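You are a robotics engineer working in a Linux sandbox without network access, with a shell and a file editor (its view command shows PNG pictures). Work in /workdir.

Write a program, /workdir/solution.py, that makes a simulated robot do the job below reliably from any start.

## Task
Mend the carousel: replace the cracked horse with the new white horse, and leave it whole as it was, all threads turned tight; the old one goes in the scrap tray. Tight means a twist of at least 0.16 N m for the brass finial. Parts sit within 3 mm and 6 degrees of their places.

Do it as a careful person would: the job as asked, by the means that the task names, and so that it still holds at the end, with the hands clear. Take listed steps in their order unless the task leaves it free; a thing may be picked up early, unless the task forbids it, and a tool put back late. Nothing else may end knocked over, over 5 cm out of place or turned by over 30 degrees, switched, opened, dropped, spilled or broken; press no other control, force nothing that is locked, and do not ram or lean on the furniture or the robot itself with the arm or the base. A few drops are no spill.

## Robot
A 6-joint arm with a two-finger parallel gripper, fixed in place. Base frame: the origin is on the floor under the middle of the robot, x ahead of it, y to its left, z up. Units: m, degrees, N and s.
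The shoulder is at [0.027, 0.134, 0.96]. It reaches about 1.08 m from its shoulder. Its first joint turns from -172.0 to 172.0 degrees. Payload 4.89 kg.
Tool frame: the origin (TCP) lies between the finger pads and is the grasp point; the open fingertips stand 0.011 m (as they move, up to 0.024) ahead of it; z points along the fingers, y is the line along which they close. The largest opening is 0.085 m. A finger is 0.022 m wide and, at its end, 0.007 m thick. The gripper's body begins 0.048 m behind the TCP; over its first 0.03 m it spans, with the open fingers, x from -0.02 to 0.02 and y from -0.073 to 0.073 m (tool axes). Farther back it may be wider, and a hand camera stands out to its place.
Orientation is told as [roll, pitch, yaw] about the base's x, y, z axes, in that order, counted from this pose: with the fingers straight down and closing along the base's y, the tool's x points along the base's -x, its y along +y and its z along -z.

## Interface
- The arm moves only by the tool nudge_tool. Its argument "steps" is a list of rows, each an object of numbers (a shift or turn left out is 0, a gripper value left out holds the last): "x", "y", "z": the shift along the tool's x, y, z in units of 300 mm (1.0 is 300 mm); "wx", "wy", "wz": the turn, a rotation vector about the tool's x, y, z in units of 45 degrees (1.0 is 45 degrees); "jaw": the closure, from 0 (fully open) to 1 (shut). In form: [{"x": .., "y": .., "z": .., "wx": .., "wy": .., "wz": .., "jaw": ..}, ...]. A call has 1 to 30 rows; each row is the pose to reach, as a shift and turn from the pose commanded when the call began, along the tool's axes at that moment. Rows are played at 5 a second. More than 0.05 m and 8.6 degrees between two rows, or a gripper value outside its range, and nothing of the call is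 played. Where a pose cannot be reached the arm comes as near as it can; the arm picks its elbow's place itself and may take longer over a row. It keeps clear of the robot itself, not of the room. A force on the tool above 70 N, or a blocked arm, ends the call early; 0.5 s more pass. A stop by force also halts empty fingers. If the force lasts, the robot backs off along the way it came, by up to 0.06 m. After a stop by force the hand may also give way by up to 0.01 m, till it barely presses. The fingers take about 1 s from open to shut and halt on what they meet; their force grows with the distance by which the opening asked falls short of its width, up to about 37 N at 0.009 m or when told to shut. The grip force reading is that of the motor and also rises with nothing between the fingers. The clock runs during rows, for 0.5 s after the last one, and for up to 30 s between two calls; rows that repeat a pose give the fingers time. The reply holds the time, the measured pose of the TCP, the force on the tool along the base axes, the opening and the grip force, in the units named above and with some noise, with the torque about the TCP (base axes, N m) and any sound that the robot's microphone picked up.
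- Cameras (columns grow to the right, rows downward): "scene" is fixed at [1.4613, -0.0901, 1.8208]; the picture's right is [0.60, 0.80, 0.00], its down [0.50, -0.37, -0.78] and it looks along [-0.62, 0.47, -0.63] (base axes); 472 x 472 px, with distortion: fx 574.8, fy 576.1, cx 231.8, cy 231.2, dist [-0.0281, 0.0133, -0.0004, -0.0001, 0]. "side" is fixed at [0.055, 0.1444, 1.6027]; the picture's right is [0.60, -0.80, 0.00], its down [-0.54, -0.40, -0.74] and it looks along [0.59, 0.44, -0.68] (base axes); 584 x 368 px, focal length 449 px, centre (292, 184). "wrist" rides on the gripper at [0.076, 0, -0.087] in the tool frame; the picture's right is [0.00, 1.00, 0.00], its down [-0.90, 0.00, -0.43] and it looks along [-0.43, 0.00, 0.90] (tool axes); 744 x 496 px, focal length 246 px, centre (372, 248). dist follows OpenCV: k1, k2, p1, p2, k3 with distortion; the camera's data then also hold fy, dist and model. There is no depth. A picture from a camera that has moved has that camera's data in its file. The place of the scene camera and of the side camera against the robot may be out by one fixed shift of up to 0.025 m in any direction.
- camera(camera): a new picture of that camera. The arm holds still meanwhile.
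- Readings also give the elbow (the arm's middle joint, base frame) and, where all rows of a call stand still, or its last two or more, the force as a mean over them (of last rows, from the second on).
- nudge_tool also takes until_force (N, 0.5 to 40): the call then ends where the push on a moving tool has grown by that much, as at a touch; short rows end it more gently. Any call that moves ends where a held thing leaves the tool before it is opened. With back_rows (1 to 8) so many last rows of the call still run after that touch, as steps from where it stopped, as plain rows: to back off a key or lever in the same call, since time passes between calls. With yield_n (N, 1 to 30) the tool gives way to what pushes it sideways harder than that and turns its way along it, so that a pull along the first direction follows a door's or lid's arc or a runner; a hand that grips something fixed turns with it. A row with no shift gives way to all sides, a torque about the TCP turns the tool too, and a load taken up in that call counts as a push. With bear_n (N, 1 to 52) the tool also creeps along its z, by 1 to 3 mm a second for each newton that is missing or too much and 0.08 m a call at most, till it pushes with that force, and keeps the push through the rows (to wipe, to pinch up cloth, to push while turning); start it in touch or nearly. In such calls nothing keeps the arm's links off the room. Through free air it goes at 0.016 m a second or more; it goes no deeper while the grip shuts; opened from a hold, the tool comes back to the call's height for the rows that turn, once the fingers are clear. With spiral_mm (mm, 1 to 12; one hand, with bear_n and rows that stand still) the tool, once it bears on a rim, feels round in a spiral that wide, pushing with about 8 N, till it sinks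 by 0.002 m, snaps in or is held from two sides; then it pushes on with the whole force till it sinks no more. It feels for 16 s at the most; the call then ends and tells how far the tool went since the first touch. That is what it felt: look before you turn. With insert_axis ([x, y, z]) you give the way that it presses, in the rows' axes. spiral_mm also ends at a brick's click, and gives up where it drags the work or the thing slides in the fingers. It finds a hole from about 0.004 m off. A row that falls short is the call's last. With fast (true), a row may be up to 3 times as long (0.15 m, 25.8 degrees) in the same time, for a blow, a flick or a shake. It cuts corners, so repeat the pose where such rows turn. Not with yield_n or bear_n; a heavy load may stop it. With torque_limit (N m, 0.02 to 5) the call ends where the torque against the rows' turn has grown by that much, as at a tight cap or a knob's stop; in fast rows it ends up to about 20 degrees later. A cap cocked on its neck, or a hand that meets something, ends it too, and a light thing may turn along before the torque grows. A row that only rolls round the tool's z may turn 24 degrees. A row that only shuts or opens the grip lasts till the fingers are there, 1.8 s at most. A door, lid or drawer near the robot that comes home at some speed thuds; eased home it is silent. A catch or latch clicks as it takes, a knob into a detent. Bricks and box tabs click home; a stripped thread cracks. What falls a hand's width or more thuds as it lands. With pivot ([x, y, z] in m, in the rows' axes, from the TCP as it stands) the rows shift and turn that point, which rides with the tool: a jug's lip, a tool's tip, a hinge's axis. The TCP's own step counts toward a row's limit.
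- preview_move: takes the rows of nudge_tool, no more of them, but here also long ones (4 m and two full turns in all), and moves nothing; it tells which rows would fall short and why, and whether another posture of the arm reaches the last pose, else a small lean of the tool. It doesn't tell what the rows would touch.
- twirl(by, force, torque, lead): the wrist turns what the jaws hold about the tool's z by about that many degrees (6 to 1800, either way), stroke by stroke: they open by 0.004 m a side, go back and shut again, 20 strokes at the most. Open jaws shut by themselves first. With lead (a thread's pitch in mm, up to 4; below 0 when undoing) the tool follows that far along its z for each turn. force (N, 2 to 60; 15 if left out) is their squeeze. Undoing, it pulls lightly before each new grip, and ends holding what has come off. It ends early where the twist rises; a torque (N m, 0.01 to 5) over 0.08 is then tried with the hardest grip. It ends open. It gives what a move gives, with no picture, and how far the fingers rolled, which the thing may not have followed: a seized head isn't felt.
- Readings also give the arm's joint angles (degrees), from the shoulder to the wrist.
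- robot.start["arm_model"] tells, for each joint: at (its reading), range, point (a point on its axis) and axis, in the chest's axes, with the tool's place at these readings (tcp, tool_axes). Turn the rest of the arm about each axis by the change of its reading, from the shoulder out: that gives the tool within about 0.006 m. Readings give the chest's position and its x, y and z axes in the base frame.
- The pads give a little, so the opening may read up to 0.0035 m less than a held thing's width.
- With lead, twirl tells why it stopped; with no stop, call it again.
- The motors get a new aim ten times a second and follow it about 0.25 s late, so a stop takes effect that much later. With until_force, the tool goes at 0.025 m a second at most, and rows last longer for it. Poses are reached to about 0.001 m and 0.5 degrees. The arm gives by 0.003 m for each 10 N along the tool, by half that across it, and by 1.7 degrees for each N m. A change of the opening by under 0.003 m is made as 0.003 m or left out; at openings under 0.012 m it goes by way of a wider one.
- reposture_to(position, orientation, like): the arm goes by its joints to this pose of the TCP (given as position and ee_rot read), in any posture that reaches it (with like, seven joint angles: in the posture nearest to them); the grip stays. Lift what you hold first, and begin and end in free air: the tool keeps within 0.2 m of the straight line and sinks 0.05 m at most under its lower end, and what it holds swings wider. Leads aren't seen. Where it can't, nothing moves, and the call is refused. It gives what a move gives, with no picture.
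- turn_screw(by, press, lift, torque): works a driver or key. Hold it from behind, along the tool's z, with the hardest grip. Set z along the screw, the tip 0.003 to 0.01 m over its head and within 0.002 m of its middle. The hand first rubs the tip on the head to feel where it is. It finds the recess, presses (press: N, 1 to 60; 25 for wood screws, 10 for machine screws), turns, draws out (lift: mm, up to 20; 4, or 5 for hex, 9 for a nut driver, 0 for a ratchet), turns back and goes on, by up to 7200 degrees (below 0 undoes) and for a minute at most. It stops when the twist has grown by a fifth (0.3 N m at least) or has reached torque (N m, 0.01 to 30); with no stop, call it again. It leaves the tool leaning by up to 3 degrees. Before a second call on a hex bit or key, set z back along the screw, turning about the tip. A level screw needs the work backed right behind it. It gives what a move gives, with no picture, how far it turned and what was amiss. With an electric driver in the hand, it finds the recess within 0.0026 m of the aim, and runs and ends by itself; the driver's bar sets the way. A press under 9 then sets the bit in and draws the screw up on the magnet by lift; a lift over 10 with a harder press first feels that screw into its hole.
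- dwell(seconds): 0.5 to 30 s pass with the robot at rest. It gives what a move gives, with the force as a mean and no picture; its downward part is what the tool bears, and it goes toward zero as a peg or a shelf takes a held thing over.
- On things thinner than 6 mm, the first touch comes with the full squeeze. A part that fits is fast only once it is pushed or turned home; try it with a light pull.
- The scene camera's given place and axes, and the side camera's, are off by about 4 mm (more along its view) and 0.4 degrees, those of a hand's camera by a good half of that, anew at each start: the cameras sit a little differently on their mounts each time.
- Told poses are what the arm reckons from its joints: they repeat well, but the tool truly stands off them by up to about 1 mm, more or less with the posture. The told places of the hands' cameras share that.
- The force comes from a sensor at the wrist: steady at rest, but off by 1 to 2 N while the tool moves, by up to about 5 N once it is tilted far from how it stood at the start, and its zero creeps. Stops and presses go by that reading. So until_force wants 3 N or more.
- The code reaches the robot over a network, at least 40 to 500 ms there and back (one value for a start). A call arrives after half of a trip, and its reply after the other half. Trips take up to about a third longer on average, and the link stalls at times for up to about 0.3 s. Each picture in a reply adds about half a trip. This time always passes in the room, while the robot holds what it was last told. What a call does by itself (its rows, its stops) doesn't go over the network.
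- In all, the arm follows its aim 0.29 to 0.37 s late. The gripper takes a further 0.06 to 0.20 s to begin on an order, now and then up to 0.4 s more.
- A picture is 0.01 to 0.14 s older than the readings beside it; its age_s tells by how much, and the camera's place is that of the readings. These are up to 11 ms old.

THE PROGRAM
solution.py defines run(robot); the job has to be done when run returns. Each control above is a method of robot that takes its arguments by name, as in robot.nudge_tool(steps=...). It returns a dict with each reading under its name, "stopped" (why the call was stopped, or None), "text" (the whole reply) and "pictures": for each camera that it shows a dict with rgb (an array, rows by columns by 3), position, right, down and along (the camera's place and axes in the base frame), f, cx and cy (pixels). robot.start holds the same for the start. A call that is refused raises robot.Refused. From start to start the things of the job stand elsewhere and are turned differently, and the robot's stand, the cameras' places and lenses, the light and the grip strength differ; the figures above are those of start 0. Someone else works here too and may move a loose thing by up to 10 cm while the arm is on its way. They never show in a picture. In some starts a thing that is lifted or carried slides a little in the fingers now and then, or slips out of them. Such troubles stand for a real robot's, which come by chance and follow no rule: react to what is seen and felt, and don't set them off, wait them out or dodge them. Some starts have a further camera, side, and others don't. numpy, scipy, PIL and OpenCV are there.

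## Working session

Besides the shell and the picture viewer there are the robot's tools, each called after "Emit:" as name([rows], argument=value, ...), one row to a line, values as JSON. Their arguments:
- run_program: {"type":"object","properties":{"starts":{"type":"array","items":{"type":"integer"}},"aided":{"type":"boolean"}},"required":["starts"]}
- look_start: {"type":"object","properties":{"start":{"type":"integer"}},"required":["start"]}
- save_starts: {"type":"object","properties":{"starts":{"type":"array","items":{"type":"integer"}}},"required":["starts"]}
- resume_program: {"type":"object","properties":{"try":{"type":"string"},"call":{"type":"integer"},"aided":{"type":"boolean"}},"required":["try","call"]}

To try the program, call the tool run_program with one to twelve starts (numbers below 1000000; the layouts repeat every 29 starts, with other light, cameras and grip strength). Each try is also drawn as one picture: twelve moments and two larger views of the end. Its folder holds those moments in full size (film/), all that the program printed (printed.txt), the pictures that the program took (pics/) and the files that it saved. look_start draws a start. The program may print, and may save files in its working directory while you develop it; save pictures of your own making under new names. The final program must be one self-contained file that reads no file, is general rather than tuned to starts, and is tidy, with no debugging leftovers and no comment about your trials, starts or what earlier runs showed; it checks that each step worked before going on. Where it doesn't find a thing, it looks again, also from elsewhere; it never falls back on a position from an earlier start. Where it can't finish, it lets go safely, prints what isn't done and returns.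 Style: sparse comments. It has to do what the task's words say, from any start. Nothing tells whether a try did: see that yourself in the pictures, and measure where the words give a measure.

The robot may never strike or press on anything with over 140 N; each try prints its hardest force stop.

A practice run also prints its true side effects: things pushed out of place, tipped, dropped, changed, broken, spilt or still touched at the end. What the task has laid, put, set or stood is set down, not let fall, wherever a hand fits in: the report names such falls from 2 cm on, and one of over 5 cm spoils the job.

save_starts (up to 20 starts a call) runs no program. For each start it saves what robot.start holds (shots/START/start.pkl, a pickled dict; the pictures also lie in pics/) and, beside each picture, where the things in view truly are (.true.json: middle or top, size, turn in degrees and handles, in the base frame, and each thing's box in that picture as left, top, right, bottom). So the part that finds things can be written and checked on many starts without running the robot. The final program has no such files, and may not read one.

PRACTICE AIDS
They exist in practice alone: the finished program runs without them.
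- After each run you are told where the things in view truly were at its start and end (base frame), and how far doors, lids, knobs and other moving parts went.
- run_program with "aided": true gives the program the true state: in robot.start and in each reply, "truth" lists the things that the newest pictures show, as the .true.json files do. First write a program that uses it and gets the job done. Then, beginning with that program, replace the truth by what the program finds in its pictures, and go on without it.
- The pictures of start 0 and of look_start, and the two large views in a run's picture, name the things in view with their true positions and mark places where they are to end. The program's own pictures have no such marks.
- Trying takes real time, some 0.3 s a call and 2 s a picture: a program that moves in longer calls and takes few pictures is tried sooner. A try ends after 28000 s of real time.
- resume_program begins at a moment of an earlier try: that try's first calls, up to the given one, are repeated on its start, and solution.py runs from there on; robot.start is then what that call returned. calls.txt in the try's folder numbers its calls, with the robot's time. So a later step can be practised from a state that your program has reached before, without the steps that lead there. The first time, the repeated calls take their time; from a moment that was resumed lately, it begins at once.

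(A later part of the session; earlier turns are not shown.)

```bash
cd /workdir; cat src/p6_steps.py
```

```text
# ---------------------------------------------------------------- the job

STROKE, TIGHT, ATTEMPTS = 236.0, 0.22, 5
STROKE_RISE = PITCH * STROKE / 360


class Job(Bench):
    def __init__(self, robot):
        super().__init__(robot)
        self.rise, self.threaded, self.scrapped = 0.0, True, False
        self.sweep = self.socket = self.canopy_yaw = None

    def survey(self):
        """Finds everything, and calibrates the hand camera on the canopy."""
        arm, canopy = self.arm, self.canopy
        chart = Chart((0, 0), 1.0, 0.006)
        maps = [np.abs(stripe_map(chart, View(picture), TABLE + CANOPY_SEAT)).astype(np.float32)
                for picture in arm.robot.start['pictures'].values()]
        for cell in chart.peaks(sum(cv2.dilate(m, np.ones((9, 9))) + 0.3 * m for m in maps), 0.2, 0.0):
            self.centre = at_height(chart.xy[cell], TABLE)
            with suppress(Trouble):
                first = self.search(canopy)
                break
        else:
            raise Trouble('the carousel is not found')
        gains = CREAM / np.median(first.colours(canopy.pose(CREAM_STRIPES))[0], 0)
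        first.rgb *= gains
        arm.balance *= gains
        facing, start = Room([first], canopy.pose.p).facing, canopy.pose
        views = [self.sight(canopy, lambda: hand(canopy.pose.p + 0.1 * EZ - 0.08 * heading(facing), facing, 25), 0.045)]
        high = min(facing + STROKE / 2, joints(finial_grip(canopy.pose.p, facing))[1] + ROLL_LIMIT - 8)
        self.sweep = high - STROKE, high
        for yaw in np.linspace(high, high - STROKE, 3):
            views.append(self.sight(canopy, lambda: self.over_finial(yaw)))
        if gap(start.p, canopy.pose.p) > 0.008:
            raise Trouble('the carousel has been moved')
        guess = upright(at_height(canopy.pose.p, TABLE + CANOPY_SEAT), canopy.pose.yaw)
        canopy.pose = fit(canopy_model, [first] + views, guess, (0.005, 0.005, 0.001, 0, 3), (6, 4, 3, 2, 2, 2),
                          np.r_[[0.003] * 3, np.radians([0.4] * 3)])
        self.centre = at_height(canopy.pose.p, TABLE)
        self.room = Room(views[1:], self.centre)
        for part in (self.tray, self.block):
            if not any(part.spot(view, self.centre) for view in [first] + views):
                self.search(part)
        for point, radius in ((self.centre, 0.13), (self.tray.pose.p, 0.15), (self.block.pose.p, 0.1)):
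            self.room.explain(point, radius)

    # ---- the finial

    def over_finial(self, yaw):
        return finial_grip(self.canopy.pose((0, 0, HUB_TOP + 0.03)), yaw)

    def grip_on_rod(self, yaw):
        view = self.sight(self.canopy, lambda: self.over_finial(yaw), 0.045)
        self.centre = at_height(self.canopy.pose.p, TABLE)
        self.tray.spot(view)
        self.block.spot(view)
        self.finial.pose = upright(self.canopy.pose((0, 0, HUB_TOP + self.rise)))
        self.grip(self.finial, finial_grip(self.finial.pose.p, yaw))

    def regrip(self, yaw, opening):
        """Opens, goes round to that yaw on the carousel's axis, and closes to the opening."""
        arm = self.arm
        arm.jaws(FINIAL_WIDTH + 0.009)
        arm.roll(to_state(arm.aim)[5] - yaw)
        self.finial.pose = upright(self.canopy.pose((0, 0, HUB_TOP + self.rise)))
        arm.settle(finial_grip(self.finial.pose.p, yaw))
        arm.jaws(opening)
        self.grasp = arm.tool.inv() @ self.finial.pose
        self.grasp.p[1] = 0
        self.check_grip()

    def pull_test(self):
        """Tells whether the thread holds the finial."""
        arm = self.arm
        rest = arm.feel()
        arm.play([np.array([0, 0, -0.002, 0, 0, 0])] * 2)
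        pull = rest[2] - arm.feel()[2]
        self.check_grip()
        arm.play([np.array([0, 0, 0.002, 0, 0, 0])] * 2)
        return pull > 1.3

    def finial_spot(self):
        canopy = self.canopy
        on_column = canopy.pose.p[2] > TABLE + 0.05 and not self.scrapped
        kept = self.parking(canopy, CANOPY_RADIUS + 0.006, hub_grip)[0] if on_column else self.centre
        return self.parking(self.finial, 0.03, finial_grip, disc(kept, CANOPY_RADIUS, 0))

    def stand_finial(self):
        """Sees to it that the finial stands free on the sideboard; gives the yaw to take it with."""
        finial = self.finial
        for _ in range(6):
            self.locate(finial)
            obstacles = self.obstacles(finial)
            for yaw in outward(finial.pose.p) + np.array([0, 30, -30]):
                if finial.pose.lean < 10 and finial.pose.p[2] < TABLE + 0.002 \
                        and ease(finial_grip(finial.pose.p, yaw), obstacles, 0.045) > 0.002:
                    return yaw
            point = self.finial_spot()[0]
            yaws = self.room.facing + 180 + np.array(sorted(range(-180, 180, 30), key=abs))
            goals = [resting_finial(point, yaw, lean) for lean in (0, 20, 35, finial.pose.lean) for yaw in yaws]
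            goal = self.pick_up(finial, goals, (0, 25, -25, 55, -55, 90))
            self.carry(self.tool_for(raised(goal, 0.025)))
            self.set_down(goal)
        raise Trouble('the finial does not stand up')

    def remove_finial(self):
        arm, first = self.arm, self.sweep[0]
        if self.threaded:
            self.grip_on_rod(first)
            for _ in range(16):
                arm.roll(-STROKE, -STROKE_RISE)
                self.rise = min(self.rise + STROKE_RISE, THREAD)
                if self.rise == THREAD and not self.pull_test():
                    break
                self.regrip(first, 0.0)
            else:
                raise Trouble('the finial does not come off')
            self.threaded = False
            arm.go(raised(arm.aim, 0.012), pace=0.004)
        if self.held:
            self.look()
            self.park(finial_grip, self.finial_spot())
            if self.finial.spot(self.look()):
                return
        self.stand_finial()

    def start_thread(self):
        arm, finial, canopy = self.arm, self.finial, self.canopy
        if not self.held:
            yaw = self.stand_finial()
            self.sight(finial, lambda: finial_grip(finial.pose.p + 0.03 * EZ, yaw), 0.045, self.arm.tool.p[2])
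            self.grip(finial, finial_grip(finial.pose.p, yaw))
            arm.go(raised(arm.aim, 0.012), pace=0.006)
        for _ in range(3):
            before = canopy.pose
            self.carry(finial_grip(at_height(canopy.pose.p, TABLE + ROD_TOP + 0.012), self.room.facing))
            if not canopy.spot(self.look()):
                raise Trouble('the canopy is not seen')
            self.centre = at_height(canopy.pose.p, TABLE)
            if gap(before.p, canopy.pose.p) < 0.008:
                break
        turn = finial.pose.yaw
        self.seat(lambda: upright(canopy.pose((0, 0, ROD_TOP - CANOPY_SEAT - FINIAL_LEAD_IN)), turn),
                  FINIAL_LEAD_IN, canopy)
        self.rise = THREAD
        for _ in range(3):
            self.regrip(self.sweep[1], 0.0)
            arm.roll(STROKE, step=12.0, bear_n=4.0)
            if self.pull_test():
                self.rise, self.threaded = THREAD - STROKE_RISE, True
                return
        raise Trouble('the thread does not catch')

    def screw_on(self):
        arm = self.arm
        if self.threaded:
            self.grip_on_rod(self.room.facing)
        else:
            self.start_thread()
        for _ in range(16):
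            self.regrip(self.sweep[1], FINIAL_WIDTH - 0.0035)
            slow = self.rise < STROKE_RISE + 0.7 * PITCH
            stopped = arm.roll(STROKE, min(STROKE_RISE, self.rise), 9.0 if slow else 24.0, torque_limit=0.08)
            self.rise = max(self.rise - STROKE_RISE, 0.0)
            if stopped and slow:
                break
        self.rise = 0.0
        self.regrip(self.room.facing, 0.0)
        if not any('torque asked' in arm.twirl(by=180, torque=TIGHT, lead=1.0) for _ in range(3)):
            raise Trouble('the finial does not get tight')
        self.release()

    # ---- the canopy

    def take_canopy(self):
        canopy = self.canopy

        def grip():
            grips = [hub_grip(canopy.pose.p, outward(canopy.pose.p) + swing) for swing in (0, 30, -30, 60, -60)]
            obstacles = self.obstacles(canopy, self.base if canopy.pose.p[2] > TABLE + 0.05 else None)
            return max(grips, key=lambda tool: min(ease(tool, obstacles, 0.045), 0.005))

        view = self.sight(canopy, lambda: backed(grip(), 0.035), 0.045)
        self.tray.spot(view)
        self.block.spot(view)
        on_column = canopy.pose.p[2] > TABLE + 0.05
        if on_column:
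            self.centre, self.canopy_yaw = at_height(canopy.pose.p, TABLE), self.canopy_yaw or canopy.pose.yaw
        self.grip(canopy, grip())
        self.arm.go(raised(self.arm.aim, ROD_TOP - CANOPY_SEAT + 0.008 if on_column else 0.02), pace=0.01)

    def remove_canopy(self):
        if not self.held:
            self.take_canopy()
        self.look()
        self.park(hub_grip, self.parking(self.canopy, CANOPY_RADIUS + 0.006, hub_grip))
        if not self.canopy.spot(self.look()):
            raise Trouble('the canopy does not stand on the sideboard')

    def close_canopy(self):
        arm, canopy = self.arm, self.canopy
        if not self.held:
            self.take_canopy()
        self.look()
        turn = canopy.pose.yaw - to_state(arm.tool)[5] + outward(self.centre)
        turn += wrap(self.canopy_yaw - turn, 60)

        def place():
            return upright(self.base.pose(CANOPY_SEAT * EZ), turn)

        self.carry(self.tool_for(raised(place(), ROD_TOP - CANOPY_SEAT + 0.01)))
        self.look()
        self.seat(place, ROD_TOP - CANOPY_SEAT - CANOPY_BORE, self.base)
        self.release()
        if not canopy.spot(self.look()) or np.linalg.norm(canopy.pose.p - place().p) > 0.003:
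            raise Trouble('the canopy does not sit on its column')

    # ---- the horses

    def place(self):
        return socket_pose(self.base.pose, self.socket)

    def find_cracked(self):
        base, facing = self.base, self.room.facing
        for swing in (0, 50, -50):
            self.travel(hand(at_height(self.centre - 0.07 * heading(facing + swing), 1.04), facing + swing, 20), 0.02)
            view = self.look()
            if not base.spot(view, self.centre):
                view = self.search(base)
            self.centre = at_height(base.pose.p, TABLE)
            tans = [tanness(view, socket_pose(base.pose, k)) for k in range(4)]
            if max(tans) > 0.3:
                self.socket = int(np.argmax(tans))
                return
        raise Trouble('no horse looks cracked')

    def in_socket(self, horse):
        """Looks at the socket from close by, and tells whether that horse stands in it."""
        view = self.sight(self.base, lambda: backed(pole_grip(self.place(), 0, 35), 0.035), 0.02)
        self.centre = at_height(self.base.pose.p, TABLE)
        found = horse.match(view, self.place(), 1.5)
        tan = tanness(view, self.place()) * (1 if horse is self.old else -1)
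        if found and tan > 0.2 and horse_likeness(view, found) > 0.5 and close(found, self.place(), 0.003, 8):
            horse.pose = found
            return True
        return False

    def round_carousel(self, target):
        """Carries a horse to the target, on an arc that keeps it off the carousel."""
        ends = []
        for tool in (self.arm.tool, target):
            offset = (tool @ self.grasp).p - self.centre
            ends.append(np.r_[gap(offset, (0, 0)), bearing(offset), offset[2], to_state(tool)])
        ends[1][1] = ends[0][1] + wrap(ends[1][1] - ends[0][1])
        way = []
        for radius, angle, z, *state in np.linspace(*ends, 7)[1:]:
            R = from_state(np.array(state)).R
            way.append(Pose(self.centre + radius * heading(angle) + z * EZ - R @ self.grasp.p, R))
        self.carry(*way, past=[self.base])

    def beds(self, side, lean):
        """Poses of a horse that lies in the tray."""
        return [resting_horse(self.tray.pose((0, 0, TRAY_FLOOR)) - 0.012 * heading(yaw), yaw, side, lean)
                for yaw in self.room.facing + 180 + np.array(sorted(range(-180, 180, 15), key=abs))]

    def scrap_old(self):
        arm, old, tray = self.arm, self.old, self.tray
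        if not self.held and not self.scrapped and self.in_socket(old):
            self.grip(old, pole_grip(old.pose, 0, 35))
            arm.go(raised(arm.aim, CARRY - old.pose.p[2]), pace=0.006)
            tray.spot(self.look())
            arm.go(Pose(arm.aim.p + 0.06 * unit(at_height(old.pose.p - self.centre, 0)), arm.aim.R), pace=0.03)
        elif not self.held:
            old.pose = old.pose or self.place()
            self.locate(old)
            if self.scrapped and self.in_tray(old.pose):
                return
            self.pick_up(old, self.beds(-np.sign(old.pose.R[2, 1]), 90))
        standing = (arm.tool @ self.grasp).lean < 45
        side = np.sign(self.grasp.R[2, 1])

        def bed():
            obstacles = self.obstacles(tray)
            return max(self.beds(side, 78 if standing else 90),
                       key=lambda pose: min(ease(self.tool_for(pose), obstacles, 0.02), 0.015))

        for _ in range(4):
            before = tray.pose
            if standing:
                self.round_carousel(self.tool_for(upright(at_height(tray.pose.p, CARRY), self.room.facing - 90)))
            else:
                self.carry(self.tool_for(raised(bed(), 0.045)))
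            if not tray.spot(self.look()):
                self.search(tray)
            elif gap(before.p, tray.pose.p) < 0.01:
                break
        goal = bed()
        self.carry(self.tool_for(raised(goal, 0.03)))
        self.look()
        self.set_down(goal)
        self.scrapped = True
        found = fallen_horse(self.look(), tray.pose.p, self.floor)
        if not found or not self.in_tray(found):
            raise Trouble('the cracked horse is not seen in the tray')

    def in_tray(self, horse):
        ends = self.tray.pose.inv()(horse([(0, 0, 0), (0, 0, POLE_TOP)]))
        return np.abs(ends[:, :2]).max() < TRAY_HALF and ends[:, 2].max() < TRAY_TOP

    def take_new(self):
        """Takes the new horse off its block. Tells whether it stood there."""
        arm, new, block = self.arm, self.new, self.block

        def aloof():
            away = outward(block.pose.p)
            return eased(hand(at_height(block.pose.p - 0.06 * heading(away), 1.02), away + 20, 15))

        view = self.sight(block, aloof, 0.02)
        stand = max((upright(BLOCK_SEAT * EZ, 90 * k) for k in range(4)),
                    key=lambda pose: horse_likeness(view, block.pose @ pose))
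        if horse_likeness(view, block.pose @ stand) < 0.5:
            return False
        obstacles = self.obstacles(new)

        def margin(choice):
            here, there = (pole_grip(pose, *choice) for pose in (block.pose @ stand, self.place()))
            return min(0.012, ease(here, obstacles, 0.02), spare(there), spare(raised(there, 0.03)))

        choice = max(((swing, tilt) for tilt in (25, 35, 10) for swing in (0, -15, 15, -30, 30, -45, 45)), key=margin)
        view = self.sight(block, lambda: backed(pole_grip(block.pose @ stand, *choice), 0.035), height=0.99)
        found = new.match(view, block.pose @ stand, 1.5)
        if not found:
            return False
        new.pose = found
        self.grip(new, pole_grip(new.pose, *choice))
        arm.go(raised(arm.aim, 0.02), pace=0.006)
        return True

    def stand_new(self):
        """Puts the new horse back on its block after a fall, or else where it can be gripped for that."""
        new, block = self.new, self.block
        new.pose = new.pose or block.pose
        self.locate(new)
        yaws = sorted(block.pose.yaw + 90 * np.arange(4), key=lambda yaw: abs(wrap(yaw + 90 - outward(block.pose.p))))
        goals = [upright(block.pose(BLOCK_SEAT * EZ), yaw) for yaw in yaws]
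        with suppress(Trouble):
            point = self.parking(new, 0.055, finial_grip)[0]
            goals += [resting_horse(point, self.room.facing + 180 + swing, -np.sign(new.pose.R[2, 1]))
                      for swing in (0, 40, -40, 80, -80)]
        goal = self.pick_up(new, goals)
        self.carry(self.tool_for(raised(goal, 0.03)))
        if goal.lean > 45:
            self.set_down(goal)
        else:
            stand = block.pose.inv() @ goal
            block.spot(self.look())
            self.seat(lambda: block.pose @ stand, PEG, block)
            self.release()

    def fit_new(self):
        arm, new, base = self.arm, self.new, self.base
        for _ in range(4):
            if self.held or self.take_new():
                break
            if self.in_socket(new):
                return
            self.stand_new()
        else:
            raise Trouble('the new horse cannot be taken')
        base.spot(self.look())
        for _ in range(3):
            self.centre = at_height(base.pose.p, TABLE)
            self.round_carousel(self.tool_for(self.place() @ upright((0, -0.06, CARRY - TABLE - DECK))))
            if not base.spot(self.look()):
                self.search(base)
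            elif gap(self.centre, base.pose.p) < 0.008:
                break
        arm.go(self.tool_for(raised(self.place(), CARRY - TABLE - DECK)), pace=0.02)
        base.spot(self.look())
        self.seat(self.place, PEG, base)
        self.release()
        if not self.in_socket(new):
            raise Trouble('the new horse does not sit in its socket')

    # ---- when a step has failed

    def recover(self):
        """Gets the hand into free air; it keeps what it holds, unless the thread holds that too."""
        arm = self.arm
        arm.feel(2.0)
        with suppress(Trouble):
            if self.held is self.finial and self.threaded:
                self.release()
            elif self.held:
                self.check_grip()
        if not self.held:
            arm.jaws(max(arm.width, 0.02) + 0.004 * (arm.width < 0.04))
        arm.go(eased(raised(arm.aim, 0.03)), pace=0.01)

    def finish(self):
        """Puts down what is still held, and takes the hand away."""
        with suppress(Trouble):
            if self.held:
                part, grasp = self.held, self.grasp
                point = self.parking(part, 0.08 if part is self.canopy else 0.05, finial_grip)[0]
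                yaw, side = self.room.facing + 180, np.sign(grasp.R[2, 1])
                goal = resting_horse(point, yaw, side, 78) if part in (self.old, self.new) else \
                    upright(point, (self.arm.tool @ grasp).yaw)
                self.carry(self.tool_for(raised(goal, 0.025)))
                self.set_down(goal)
        with suppress(Trouble):
            if self.centre is not None:
                self.travel(next(self.overviews()))


def run(robot):
    job = Job(robot)
    steps = [(job.survey, 'find the parts'), (job.remove_finial, 'take the finial off'),
             (job.remove_canopy, 'take the canopy off'), (job.find_cracked, 'find the cracked horse'),
             (job.scrap_old, 'lay the cracked horse in the tray'), (job.fit_new, 'fit the new horse'),
             (job.close_canopy, 'put the canopy back'), (job.screw_on, 'screw the finial tight')]
    failures = 0
    while steps and failures < ATTEMPTS:
        step, task = steps[0]
        try:
            step()
            steps, failures = steps[1:], 0
        except (Trouble, robot.Refused) as trouble:
            failures += 1
            print(f'Could not {task}: {trouble}.')
            with suppress(Trouble, robot.Refused):
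                job.recover()
    with suppress(robot.Refused):
        job.finish()
    print('Not done: ' + '; '.join(task for _, task in steps) + '.' if steps else 'The carousel is mended.')
```

```bash
cd /workdir; for f in hook inject collect data find lib drops; do echo "--- $f"; cat dev/$f.py; done; ls runs/018_start10 runs/018_start10/pics | head -40
```

```text
--- hook


# ======== dev hook
import pickle as _pickle, sys as _sys, time as _time
def _ps(p): return '%s yaw %.1f lean %.1f sup %.2f' % (np.round(p.p * 1000, 1), p.yaw, p.lean, getattr(p, 'support', -1))
_n = [0]; _truth = [None]; _calls = [0]
def _who():
    f = _sys._getframe(2); out = []
    while f:
        if f.f_code.co_name not in ('run', '<module>', '<lambda>', '<listcomp>', '<genexpr>') and not f.f_code.co_name.startswith('_') and f.f_globals is globals(): out.append(f.f_code.co_name)
        f = f.f_back
    return '.'.join(n for n in out[::-1] if n not in ('follow', 'play', 'note'))
_note = Arm.note
def _note2(self, reply, aim=None):
    _note(self, reply, aim)
    r = reply
    if 'pictures' not in r or not r['pictures']:
        extra = [l for l in r['text'].split('\n') if not any(l.startswith(k) for k in ('time', 'position', 'ee_rot', 'force', 'mean force', 'torque', 'width', 'grasp_force', 'joint', 'elbow', 'chest', 'stopped'))]
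        print('  #%d %.1f %s %s %s F%s T%.2f w%.4f g%.0f q6 %.0f %s %s' % (_calls[0], r['time'], _who(), r['position'], r['ee_rot'], r.get('mean force', r['force']), r['torque'][2], r['width'], r['grasp_force'], r['joint angles'][-1], (r['stopped'] or '').split(';')[0].replace('the force on the tool changed by as much as was asked', 'TOUCH'), extra or ''))
    _calls[0] += 1
Arm.note = _note2
_look = Arm.look
def _look2(self):
    if not hasattr(self, '_cam'):
        self._cam = self.robot.camera
        def cam(**k):
            r = self._cam(**k); _calls[0] += 1; _truth[0] = r.get('truth'); return r
        self.robot.camera = cam
    v = _look(self); r = self.reply; v.name = 'v%02d' % _n[0]; _n[0] += 1
    pic = dict(self.picture)
    _pickle.dump(dict(pic=pic, truth=_truth[0], p=self.tool.p, R=self.tool.R, width=self.width, mount=self.mount.copy(), balance=self.balance.copy(), who=_who()), open(v.name + '.pkl', 'wb'))
    print('LOOK', v.name, '#%d' % (_calls[0] - 1), r['time'], _who(), r['position'], r['ee_rot'])
    return v
Arm.look = _look2
_KEY = {'canopy': 'striped canopy', 'carousel': 'carousel base', 'finial': 'brass finial', 'block': 'wooden block', 'tray': 'scrap tray', 'cracked horse': 'cracked horse', 'new horse': 'white horse'}
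def _true(name, p):
    c = [t for t in _truth[0] or [] if t['name'] == _KEY[name]]
    if not c or p is None: return ''
    t = min(c, key=lambda t: gap(t.get('centre', t.get('top')), p.p))
    return ' TRUE %s yaw %s tilt %s z %s' % (t.get('centre', t.get('top')), t.get('yaw'), t.get('tilt'), t.get('foot_top_z'))
_spot = Part.spot
def _spot2(self, view, *a, **k):
    ok = _spot(self, view, *a, **k)
    print('SPOT', self.name, getattr(view, 'name', ''), _ps(self.pose) if ok else 'NOT FOUND', _true(self.name, self.pose)); return ok
Part.spot = _spot2
_inh = Loose.in_hand
def _inh2(self, view, guess):
    p = _inh(self, view, guess)
    print('HAND', self.name, _ps(p) if p else None, 'moved', np.round((p.p - guess.p) * 1000, 1) if p else None, _true(self.name, p or guess)); return p
Loose.in_hand = _inh2
_match = Part.match
def _match2(self, view, guess, *a, **k):
    p = _match(self, view, guess, *a, **k)
    if 'horse' in self.name and p: print('MATCH', self.name, _ps(p), 'guess', _ps(guess), _true(self.name, guess))
    return p
Part.match = _match2
_survey = Job.survey
def _survey2(self):
    _survey(self)
    print('MOUNT', np.round(self.arm.mount[:3] * 1000, 2), np.round(np.degrees(self.arm.mount[3:]), 2), _ps(self.canopy.pose), 'facing', round(self.room.facing, 1), 'spots', getattr(self, 'canopy_spot', None), getattr(self, 'finial_spot', None))
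Job.survey = _survey2
_job = [None]; _init = Job.__init__
def _init2(self, robot):
    _init(self, robot); _job[0] = self
    for part in (self.finial, self.old, self.new):
        part.fallen = (lambda fn, part: lambda view, *a: _fallen(fn, part, view, *a))(part.fallen, part)
Job.__init__ = _init2
def _fallen(fn, part, view, *a):
    p = fn(view, *a); q = p and Pose(p((0, 0, 0.015 if 'finial' in part.name else 0.0505)))
    print('FALLEN', part.name, view.name, (_ps(p) + ' tip %.0f mid %s' % (bearing(p.R[:, 2]), np.round(q.p * 1000))) if p else None, _true(part.name, q or part.pose)); return p
_run = run
def run(robot):
    t0 = _time.process_time()
    try:
        _run(robot)
    finally:
        print('CPU %.0f' % (_time.process_time() - t0)); print(' ' * 1500)
--- inject


# ======== dev: injected drops
import random as _random
_plan = {}      # part name -> list of row counts (None = no drop), one entry per lift
_left = [None, None]
_play = Arm.play
_rng = _random.Random()
def _play2(self, moves, opening=None, **options):
    job = _job[0]; who = _who()
    part = job.held if job else None
    free = part is not None and not (part is job.finial and job.threaded) and not any(k in who for k in ('roll', 'pull_test', 'jaws', 'regrip', 'release', 'grip.', 'touch', 'settle'))
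    if part is None: _left[:] = None, None
    if free and _left[1] is not part:
        plan = _plan.get(part.name) or [None]
        _left[:] = plan.pop(0), part
    if free and _left[0] is not None:
        if _left[0] >= len(moves) - 1: _left[0] -= len(moves) - 1
        else:
            k = _left[0]; _left[0] = None
            scale = np.repeat([0.3, 45.0], 3)
            rows = [dict(zip(('x', 'y', 'z', 'wx', 'wy', 'wz'), (m / scale).tolist())) for m in moves[:k + 3]]
            for r in rows[k:]: r['jaw'] = 1 - (self.width + 0.005) / FULL_OPENING
            r = self.robot.nudge_tool(steps=rows); _calls[0] += 1
            print('INJECT', part.name, 'row', k, 'of', len(moves), who, r['position'], r['text'].count('thud'))
            r = self.robot.nudge_tool(steps=[{'jaw': 1.0}])
            r['stopped'] = 'injected: the held thing left the tool'
            self.note(r); return True
    return _play(self, moves, opening, **options)
Arm.play = _play2
--- collect


def _collect(job, part):
    arm = job.arm
    with suppress(Trouble): job.recover()
    if job.held: print('STILL HELD'); return False
    last = at_height(part.pose.p, TABLE)
    job.travel(next(job.overviews()), 0.045); job.look()
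    def true():
        c = [t for t in _truth[0] or [] if t['name'] == _KEY[part.name]]
        if part is job.new: c = [t for t in c if t['tilt'] > 3 or gap(t['centre'], job.centre) > 0.06] 
        return c[0] if c else None
    t = true()
    for st in list(job.overviews())[1:]:
        if t: break
        job.travel(st); job.look(); t = true()
    print('RESULT', part.name, 'last', np.round(part.pose.p, 3), 'centre', np.round(job.centre, 3), 'tray', np.round(job.tray.pose.p, 3), t)
    if not t or t['centre'][2] < 0.79: return True
    p = np.array(t['centre']); far = 0.2 if part is job.canopy else 0.1
    obstacles = job.obstacles()
    for swing in (0, 70, -70):
        for d, tilt in ((far, 10), (far, 28), (far, -10), (far + 0.05, 10), (far + 0.1, 10), (far + 0.14, 20)):
            st = backed(hand(p, outward(p) + swing, tilt), d)
            if ease(st, obstacles, 0.045) > 0.004:
                with suppress(Trouble):
                    job.travel(st, 0.045); job.look(); print('DATA', part.name, 'v%02d' % (_n[0] - 1))
                break
    return True
def run(robot):
    _rng.seed(str(robot.start['position']) + str(robot.start['pictures']['wrist']['rgb'][:4].sum()) + 'a')
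    job = Job(robot)
    job.survey()
    _plan.update({'finial': [_rng.randint(1, 24)], 'canopy': [None, _rng.randint(4, 18)], 'cracked horse': [_rng.randint(2, 22)], 'new horse': [_rng.randint(2, 26)]})
    print('PLAN', _plan)
    for step, part in ((job.remove_finial, job.finial), (job.remove_canopy, job.canopy), (job.find_cracked, None), (job.scrap_old, job.old), (job.fit_new, job.new), (job.close_canopy, job.canopy)):
        for _ in range(3):
            try:
                step(); break
            except Trouble as e:
                print('TROUBLE', step.__name__, e)
                if 'left the tool' in str(e) and _collect(job, part) and step != job.remove_canopy: break
                with suppress(Trouble): job.recover()
    print(' ' * 1500)
--- data
from dev.lib import *
import re, ast
KEY = {'canopy': 'striped canopy', 'finial': 'brass finial', 'cracked horse': 'cracked horse', 'new horse': 'white horse'}
def samples(tag, part):
    out=[]
    for d in sorted(glob.glob(f'/workdir/runs/{tag}_*'),key=lambda s:int(s.split('start')[1])):
        run=os.path.basename(d); L=open(d+'/printed.txt').read().split('\n'); cur=None; lastv=None
        for l in L:
            if l.startswith('LOOK'): lastv=l.split()[1]
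            if l.startswith('RESULT '+part):
                m=re.match(r'RESULT .* last \[(.*?)\] centre \[(.*?)\] tray \[(.*?)\] (.*)',l)
                la,c,t=[np.array([float(x) for x in m.group(k).split()]) for k in (1,2,3)]
                cur=dict(run=run,last=la,centre=c,tray=t,true=ast.literal_eval(m.group(4)),over=lastv,near=[]); out.append(cur)
            if l.startswith('DATA '+part): cur['near'].append(l.split()[-1])
    return [s for s in out if s['near']]
def V(run,n): return view(run,n,ld(run,n)['mount'])
def crop(v,p,r,size=200,img=None):
    c=v.project(np.array(p)); d=(np.array(p)-v.eye)@v.axes[2]; h=246*r/d; s=size/2/h
    M=np.array([[s,0,-(c[0]-h)*s],[0,s,-(c[1]-h)*s]])
    im=cv2.warpAffine(np.ascontiguousarray((v.raw if img is None else img)[...,::-1]),M,(size,size),flags=cv2.INTER_CUBIC)[::-1,::-1].copy()
    return im
if __name__=='__main__':
    part=sys.argv[2]; r=float(sys.argv[3]); ims=[]
    for s in samples(sys.argv[1],part):
        for n in ([s['over']]+s['near']+[None]*3)[:4]:
            im=crop(V(s['run'],n),s['true']['centre'],r,160) if n else np.zeros((160,160,3),np.uint8)
            cv2.putText(im,'%s %s t%d'%(s['run'][9:],n,s['true']['tilt']),(2,12),0,0.4,(0,255,255),1); ims.append(im)
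    cv2.imwrite('dev/m1.png',mont(ims,8))
--- find
from dev.data import *
import time
def gold(rgb):
    r, g, b = np.moveaxis(rgb, -1, 0)
    return ramp((g - b) / (g + b + 6), 0.12, 0.22) * ramp((g - b) / np.maximum(r - b, 1), 0.48, 0.58)
def stain(view, stuff, widest, blur):
    """Where that stuff shows in patches of at most that width."""
    scale = view.f[0] / (view.eye[2] - TABLE)
    m = np.float32(stuff(view.rgb))
    k = int(widest * scale) | 1
    m = cv2.morphologyEx(m, cv2.MORPH_TOPHAT, cv2.getStructuringElement(cv2.MORPH_ELLIPSE, (k, k)))
    return cv2.GaussianBlur(m * view.clear, (0, 0), blur * scale)
if __name__=='__main__':
    ims=[]
    for part in ('cracked horse','new horse'):
      for s in samples('018',part):
        for n in s['near'][:1]:
            v=V(s['run'],n)
            ims.append(crop(v,s['true']['centre'],0.08,160,np.uint8(np.clip(v.rgb*1.3,0,255))))
            g=np.dstack([stain(v,gold,0.02,0.0003),stain(v,coat,0.03,0.0003),coat(v.rgb)*0.6])
            ims.append(crop(v,s['true']['centre'],0.08,160,np.uint8(g*255)))
    cv2.imwrite('dev/m1.png',mont(ims,8))
--- lib
import pickle, glob, json, sys, os
_src = ''.join(open(f).read() for f in sorted(glob.glob('/workdir/src/p*.py')))
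exec(compile(_src, 'solution', 'exec'))
from dev.mont import mont
def ld(run, n): return pickle.load(open(f'/workdir/runs/{run}/{n}.pkl', 'rb'))
def view(run, n, mount=None):
    d = ld(run, n); v = View(d['pic'], d['width'], mount, d.get('balance', 1.0)); v.raw = d['pic']['rgb']; v.name = n; v.d = d; return v
def draw(v, model, pose, s=3, size=None, reach=2, flip=True):
    rows = model(pose.inv()(v.eye)); P, tgt, nrm, ok, vis = find_edges(v, rows, pose, reach)
    uv = v.project(P); miss = np.abs(((tgt - uv) * nrm).sum(1))
    c = (uv.min(0) + uv.max(0)) / 2; h = size / 2 if size else (uv.max(0) - uv.min(0)).max() / 2 + 10
    if not size: s = 240 / h
    M = np.array([[s, 0, -(c[0] - h) * s], [0, s, -(c[1] - h) * s]])
    im = cv2.warpAffine(np.ascontiguousarray(v.raw[..., ::-1]), M, (int(2 * h * s),) * 2, flags=cv2.INTER_CUBIC)
    for p, o, m, vi in zip(uv, ok, miss, vis):
        q = M @ np.r_[p, 1]; cv2.circle(im, (int(q[0] * 8), int(q[1] * 8)), 12, (0, 255, 0) if o and m < 0.9 else (0, 0, 255) if vi else (255, 255, 0), -1, cv2.LINE_AA, 3)
    if flip: im = np.ascontiguousarray(im[::-1, ::-1])
    cv2.putText(im, v.name, (4, 18), 0, 0.6, (0, 255, 255), 2); return im
def ps(p): return '%s yaw %.2f lean %.2f sup %.2f' % (np.round(p.p * 1000, 2), p.yaw, p.lean, getattr(p, 'support', -1))
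def views(run, mount=None):
    out = []
    for f in sorted(glob.glob(f'/workdir/runs/{run}/v*.pkl')):
        n = os.path.basename(f)[:-4]; d = ld(run, n); v = view(run, n, d['mount'] if mount is None else mount); out.append(v)
    return out
def tru(v, name):
    return [t for t in v.d['truth'] or [] if t['name'] == name]
--- drops
import sys,glob,re,ast
for part in ('finial','cracked horse','new horse','canopy'):
    print('==',part)
    for d in sorted(glob.glob(f'runs/{sys.argv[1]}_*'),key=lambda s:int(s.split('start')[1])):
        L=open(d+'/printed.txt').read().split('\n'); inj='real'
        for l in L:
            if l.startswith('INJECT '+part): inj=l[len('INJECT '+part):].split('[')[0][:50]
            if l.startswith('RESULT '+part):
                m=re.match(r'RESULT .* last \[(.*?)\] centre \[(.*?)\] tray \[(.*?)\] (.*)',l)
                la,c,t=[[float(x) for x in m.group(k).split()] for k in (1,2,3)]; r=ast.literal_eval(m.group(4))
                edge=t[1]-0.13
                print(d[9:].ljust(8),'from edge %3.0f rc %3.0f h %3.0f'%((la[1]-edge)*1000,1000*((la[0]-c[0])**2+(la[1]-c[1])**2)**.5,(la[2]-0.8)*1000), ('-> d(%4.0f %4.0f) z %4.0f tilt %3d edge %3.0f'%((r['centre'][0]-la[0])*1000,(r['centre'][1]-la[1])*1000,(r['centre'][2]-0.8)*1000,r['tilt'],(r['centre'][1]-edge)*1000)) if r else None,inj)
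runs/018_start10:
calls.txt
film
film.png
pics
printed.txt
solution.py
v00.pkl
v01.pkl
v02.pkl
v03.pkl
v04.pkl
v05.pkl
v06.pkl
v07.pkl
v08.pkl
v09.pkl
v10.pkl
v11.pkl
v12.pkl
v13.pkl
v14.pkl
v15.pkl
v16.pkl
v17.pkl
v18.pkl
v19.pkl
v20.pkl
v21.pkl
v22.pkl
v23.pkl
v24.pkl
v25.pkl
v26.pkl
v27.pkl
v28.pkl

runs/018_start10/pics:
000_scene.json
000_scene.png
```

```bash
cd /workdir; python3 -m dev.drops 018 2>&1 | head -70; python3 -m dev.data 018 'new horse' 0.07; cp dev/m1.png dev/m2.png; python3 -m dev.data 018 'cracked horse' 0.07;  cp dev/m1.png dev/m3.png; python3 -m dev.data 018 finial 0.04
```

```text
== finial
start2   from edge 113 rc  52 h 208 -> d(-291 -309) z -785 tilt   0 edge -196  row 8 of 24 remove_finial.park.carry.go 
start3   from edge 219 rc 146 h 110 -> d(  49  -33) z    9 tilt 123 edge 186  row 13 of 27 remove_finial.park.carry.go 
start5   from edge 275 rc 130 h 121 -> d( -13   33) z   15 tilt   0 edge 308  row 17 of 24 remove_finial.park.carry.go 
start6   from edge 176 rc  65 h 197 -> d(-197  216) z    9 tilt 123 edge 392  row 10 of 24 remove_finial.park.carry.go 
start7   from edge 140 rc  38 h 208 -> d(-259  237) z   13 tilt  90 edge 377  row 2 of 29 remove_finial.park.carry.go 
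start9   from edge 211 rc 181 h  84 -> d(  23  -11) z   50 tilt   0 edge 200  row 15 of 30 remove_finial.park.carry.go 
start10  from edge 215 rc 131 h 121 -> d(   9  -10) z   15 tilt   0 edge 205  row 12 of 27 remove_finial.park.carry.go 
start11  from edge 169 rc  48 h 208 -> d( -78   26) z   15 tilt   0 edge 195  row 3 of 29 remove_finial.park.carry.go 
start15  from edge 200 rc  84 h 181 -> d(  76  122) z   15 tilt   0 edge 322  row 9 of 23 remove_finial.park.carry.go 
start17  from edge  80 rc 136 h 143 -> d( -14    4) z   15 tilt   0 edge  84  row 18 of 27 remove_finial.park.carry.go 
start18  from edge 185 rc  27 h 208 -> d(  68   19) z    9 tilt 123 edge 204  row 2 of 23 remove_finial.park.carry.go 
start19  from edge 102 rc 142 h 127 -> d( -35    2) z    9 tilt 123 edge 104  row 20 of 23 remove_finial.park.carry.go 
== cracked horse
start2   from edge  28 rc 161 h  52 -> d( -56   -9) z   27 tilt 119 edge  19  row 6 of 20 scrap_old.round_carousel.carry.go 
start3   from edge  -4 rc 128 h  20 -> d(  -5   -5) z -793 tilt  90 edge  -9  row 1 of 21 scrap_old.round_carousel.carry.go 
start5   from edge  18 rc 161 h  20 -> d( -56  -17) z   27 tilt 119 edge   1  row 5 of 22 scrap_old.round_carousel.carry.go 
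start6   from edge 106 rc 129 h 151 -> d( 103   13) z    7 tilt  90 edge 119  row 5 of 26 scrap_old.round_carousel.carry.go 
start7   from edge  18 rc 193 h  53 -> d( -54  -15) z    7 tilt  89 edge   3  row 10 of 23 scrap_old.round_carousel.carry.go 
start9   from edge  48 rc 191 h  52 -> d(  80 -199) z -793 tilt  90 edge -151  row 11 of 22 scrap_old.round_carousel.carry.go 
start10  from edge   9 rc 168 h  19 -> d(-234 -249) z -793 tilt  90 edge -240  row 7 of 23 scrap_old.round_carousel.carry.go 
start11  from edge  33 rc 168 h  53 -> d( -57    1) z   27 tilt 119 edge  34  row 6 of 20 scrap_old.round_carousel.carry.go 
start15  from edge  10 rc 175 h  20 -> d(-116  -38) z -793 tilt  90 edge -28  row 8 of 23 scrap_old.round_carousel.carry.go 
start17  from edge  88 rc 191 h  21 -> d(  30   13) z   11 tilt  90 edge 101  row 10 of 18 scrap_old.round_carousel.carry.go 
start18  from edge  36 rc 157 h  53 -> d( -84  -34) z    7 tilt  90 edge   2  row 6 of 20 scrap_old.round_carousel.carry.go 
start19  from edge 122 rc 220 h  20 -> d(  36   40) z   11 tilt  90 edge 162  row 14 of 21 scrap_old.round_carousel.carry.go 
== new horse
start2   from edge  39 rc 137 h  21 -> d( 235 -924) z -793 tilt  90 edge -885  row 5 of 15 fit_new.round_carousel.carry.go 
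start3   from edge -11 rc 144 h  20 -> d( -66 -605) z -793 tilt  90 edge -616  row 7 of 17 fit_new.round_carousel.carry.go 
start5   from edge  43 rc 128 h  20 -> d( 118  -10) z    7 tilt  90 edge  33  row 5 of 15 fit_new.round_carousel.carry.go 
start6   from edge 104 rc 137 h  31 -> d(  10   11) z   14 tilt 103 edge 115  row 2 of 10 fit_new.round_carousel.carry.go 
start7   from edge   5 rc 110 h  64 -> d(  73   37) z    7 tilt  90 edge  42  row 14 of 16 fit_new.round_carousel.carry.go 
start9   from edge  43 rc 204 h  31 -> d(  30   26) z   55 tilt   0 edge  69  row 0 of 16 fit_new.round_carousel.carry.go 
start10  from edge  69 rc 187 h  25 -> d(   0    0) z   55 tilt   0 edge  69  row 2 of 5 fit_new.take_new.go 
start15  from edge  71 rc  49 h  63 -> d( 105 -290) z -793 tilt  90 edge -219  row 2 of 5 fit_new.go 
start17  from edge  36 rc 217 h  31 -> d(  38   62) z   55 tilt   0 edge  98  row 1 of 20 fit_new.round_carousel.carry.go 
start18  from edge  69 rc 206 h  24 -> d(   1   -1) z   55 tilt   0 edge  68  row 2 of 5 fit_new.take_new.go 
start19  from edge 112 rc 111 h  63 -> d(  80  -45) z   26 tilt  76 edge  67  row 20 of 24 fit_new.round_carousel.carry.go 
== canopy
start2   from edge 198 rc  51 h 206 -> d(-102   88) z   31 tilt 145 edge 286  row 12 of 20 close_canopy.carry.go 
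start3   from edge 119 rc   0 h 209 -> d(  16  147) z   31 tilt 145 edge 266  row 15 of 19 close_canopy.carry.go 
start5   from edge 203 rc  67 h 207 -> d( -75  122) z   31 tilt 145 edge 325  row 11 of 20 close_canopy.carry.go 
start6   from edge 295 rc 129 h 173 -> d( -54   -6) z   27 tilt   0 edge 289  row 6 of 20 close_canopy.carry.go 
start7   from edge 242 rc 136 h 173 -> d( -10   36) z   27 tilt   0 edge 278  row 6 of 20 close_canopy.carry.go 
start9   from edge 167 rc  54 h 206 -> d( -59  116) z   27 tilt 180 edge 283  row 13 of 21 close_canopy.carry.go 
start10  from edge 304 rc 177 h 121 -> d(  -6   12) z   27 tilt   0 edge 316  row 1 of 19 close_canopy.carry.go 
start11  from edge 304 rc 185 h  20 -> d(  -2    1) z   27 tilt   0 edge 305 real
start15  from edge 289 rc 180 h  78 -> d( -17   28) z   27 tilt   0 edge 317  row 1 of 20 close_canopy.carry.go 
start17  from edge 251 rc 143 h 174 -> d(  -4   30) z   27 tilt   0 edge 281  row 5 of 19 close_canopy.carry.go 
start18  from edge 259 rc 118 h 190 -> d( -21   36) z   27 tilt   0 edge 295  row 6 of 19 close_canopy.carry.go 
start19  from edge 275 rc 125 h 190 -> d( -19   31) z   27 tilt   0 edge 306  row 6 of 19 close_canopy.carry.go 
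```

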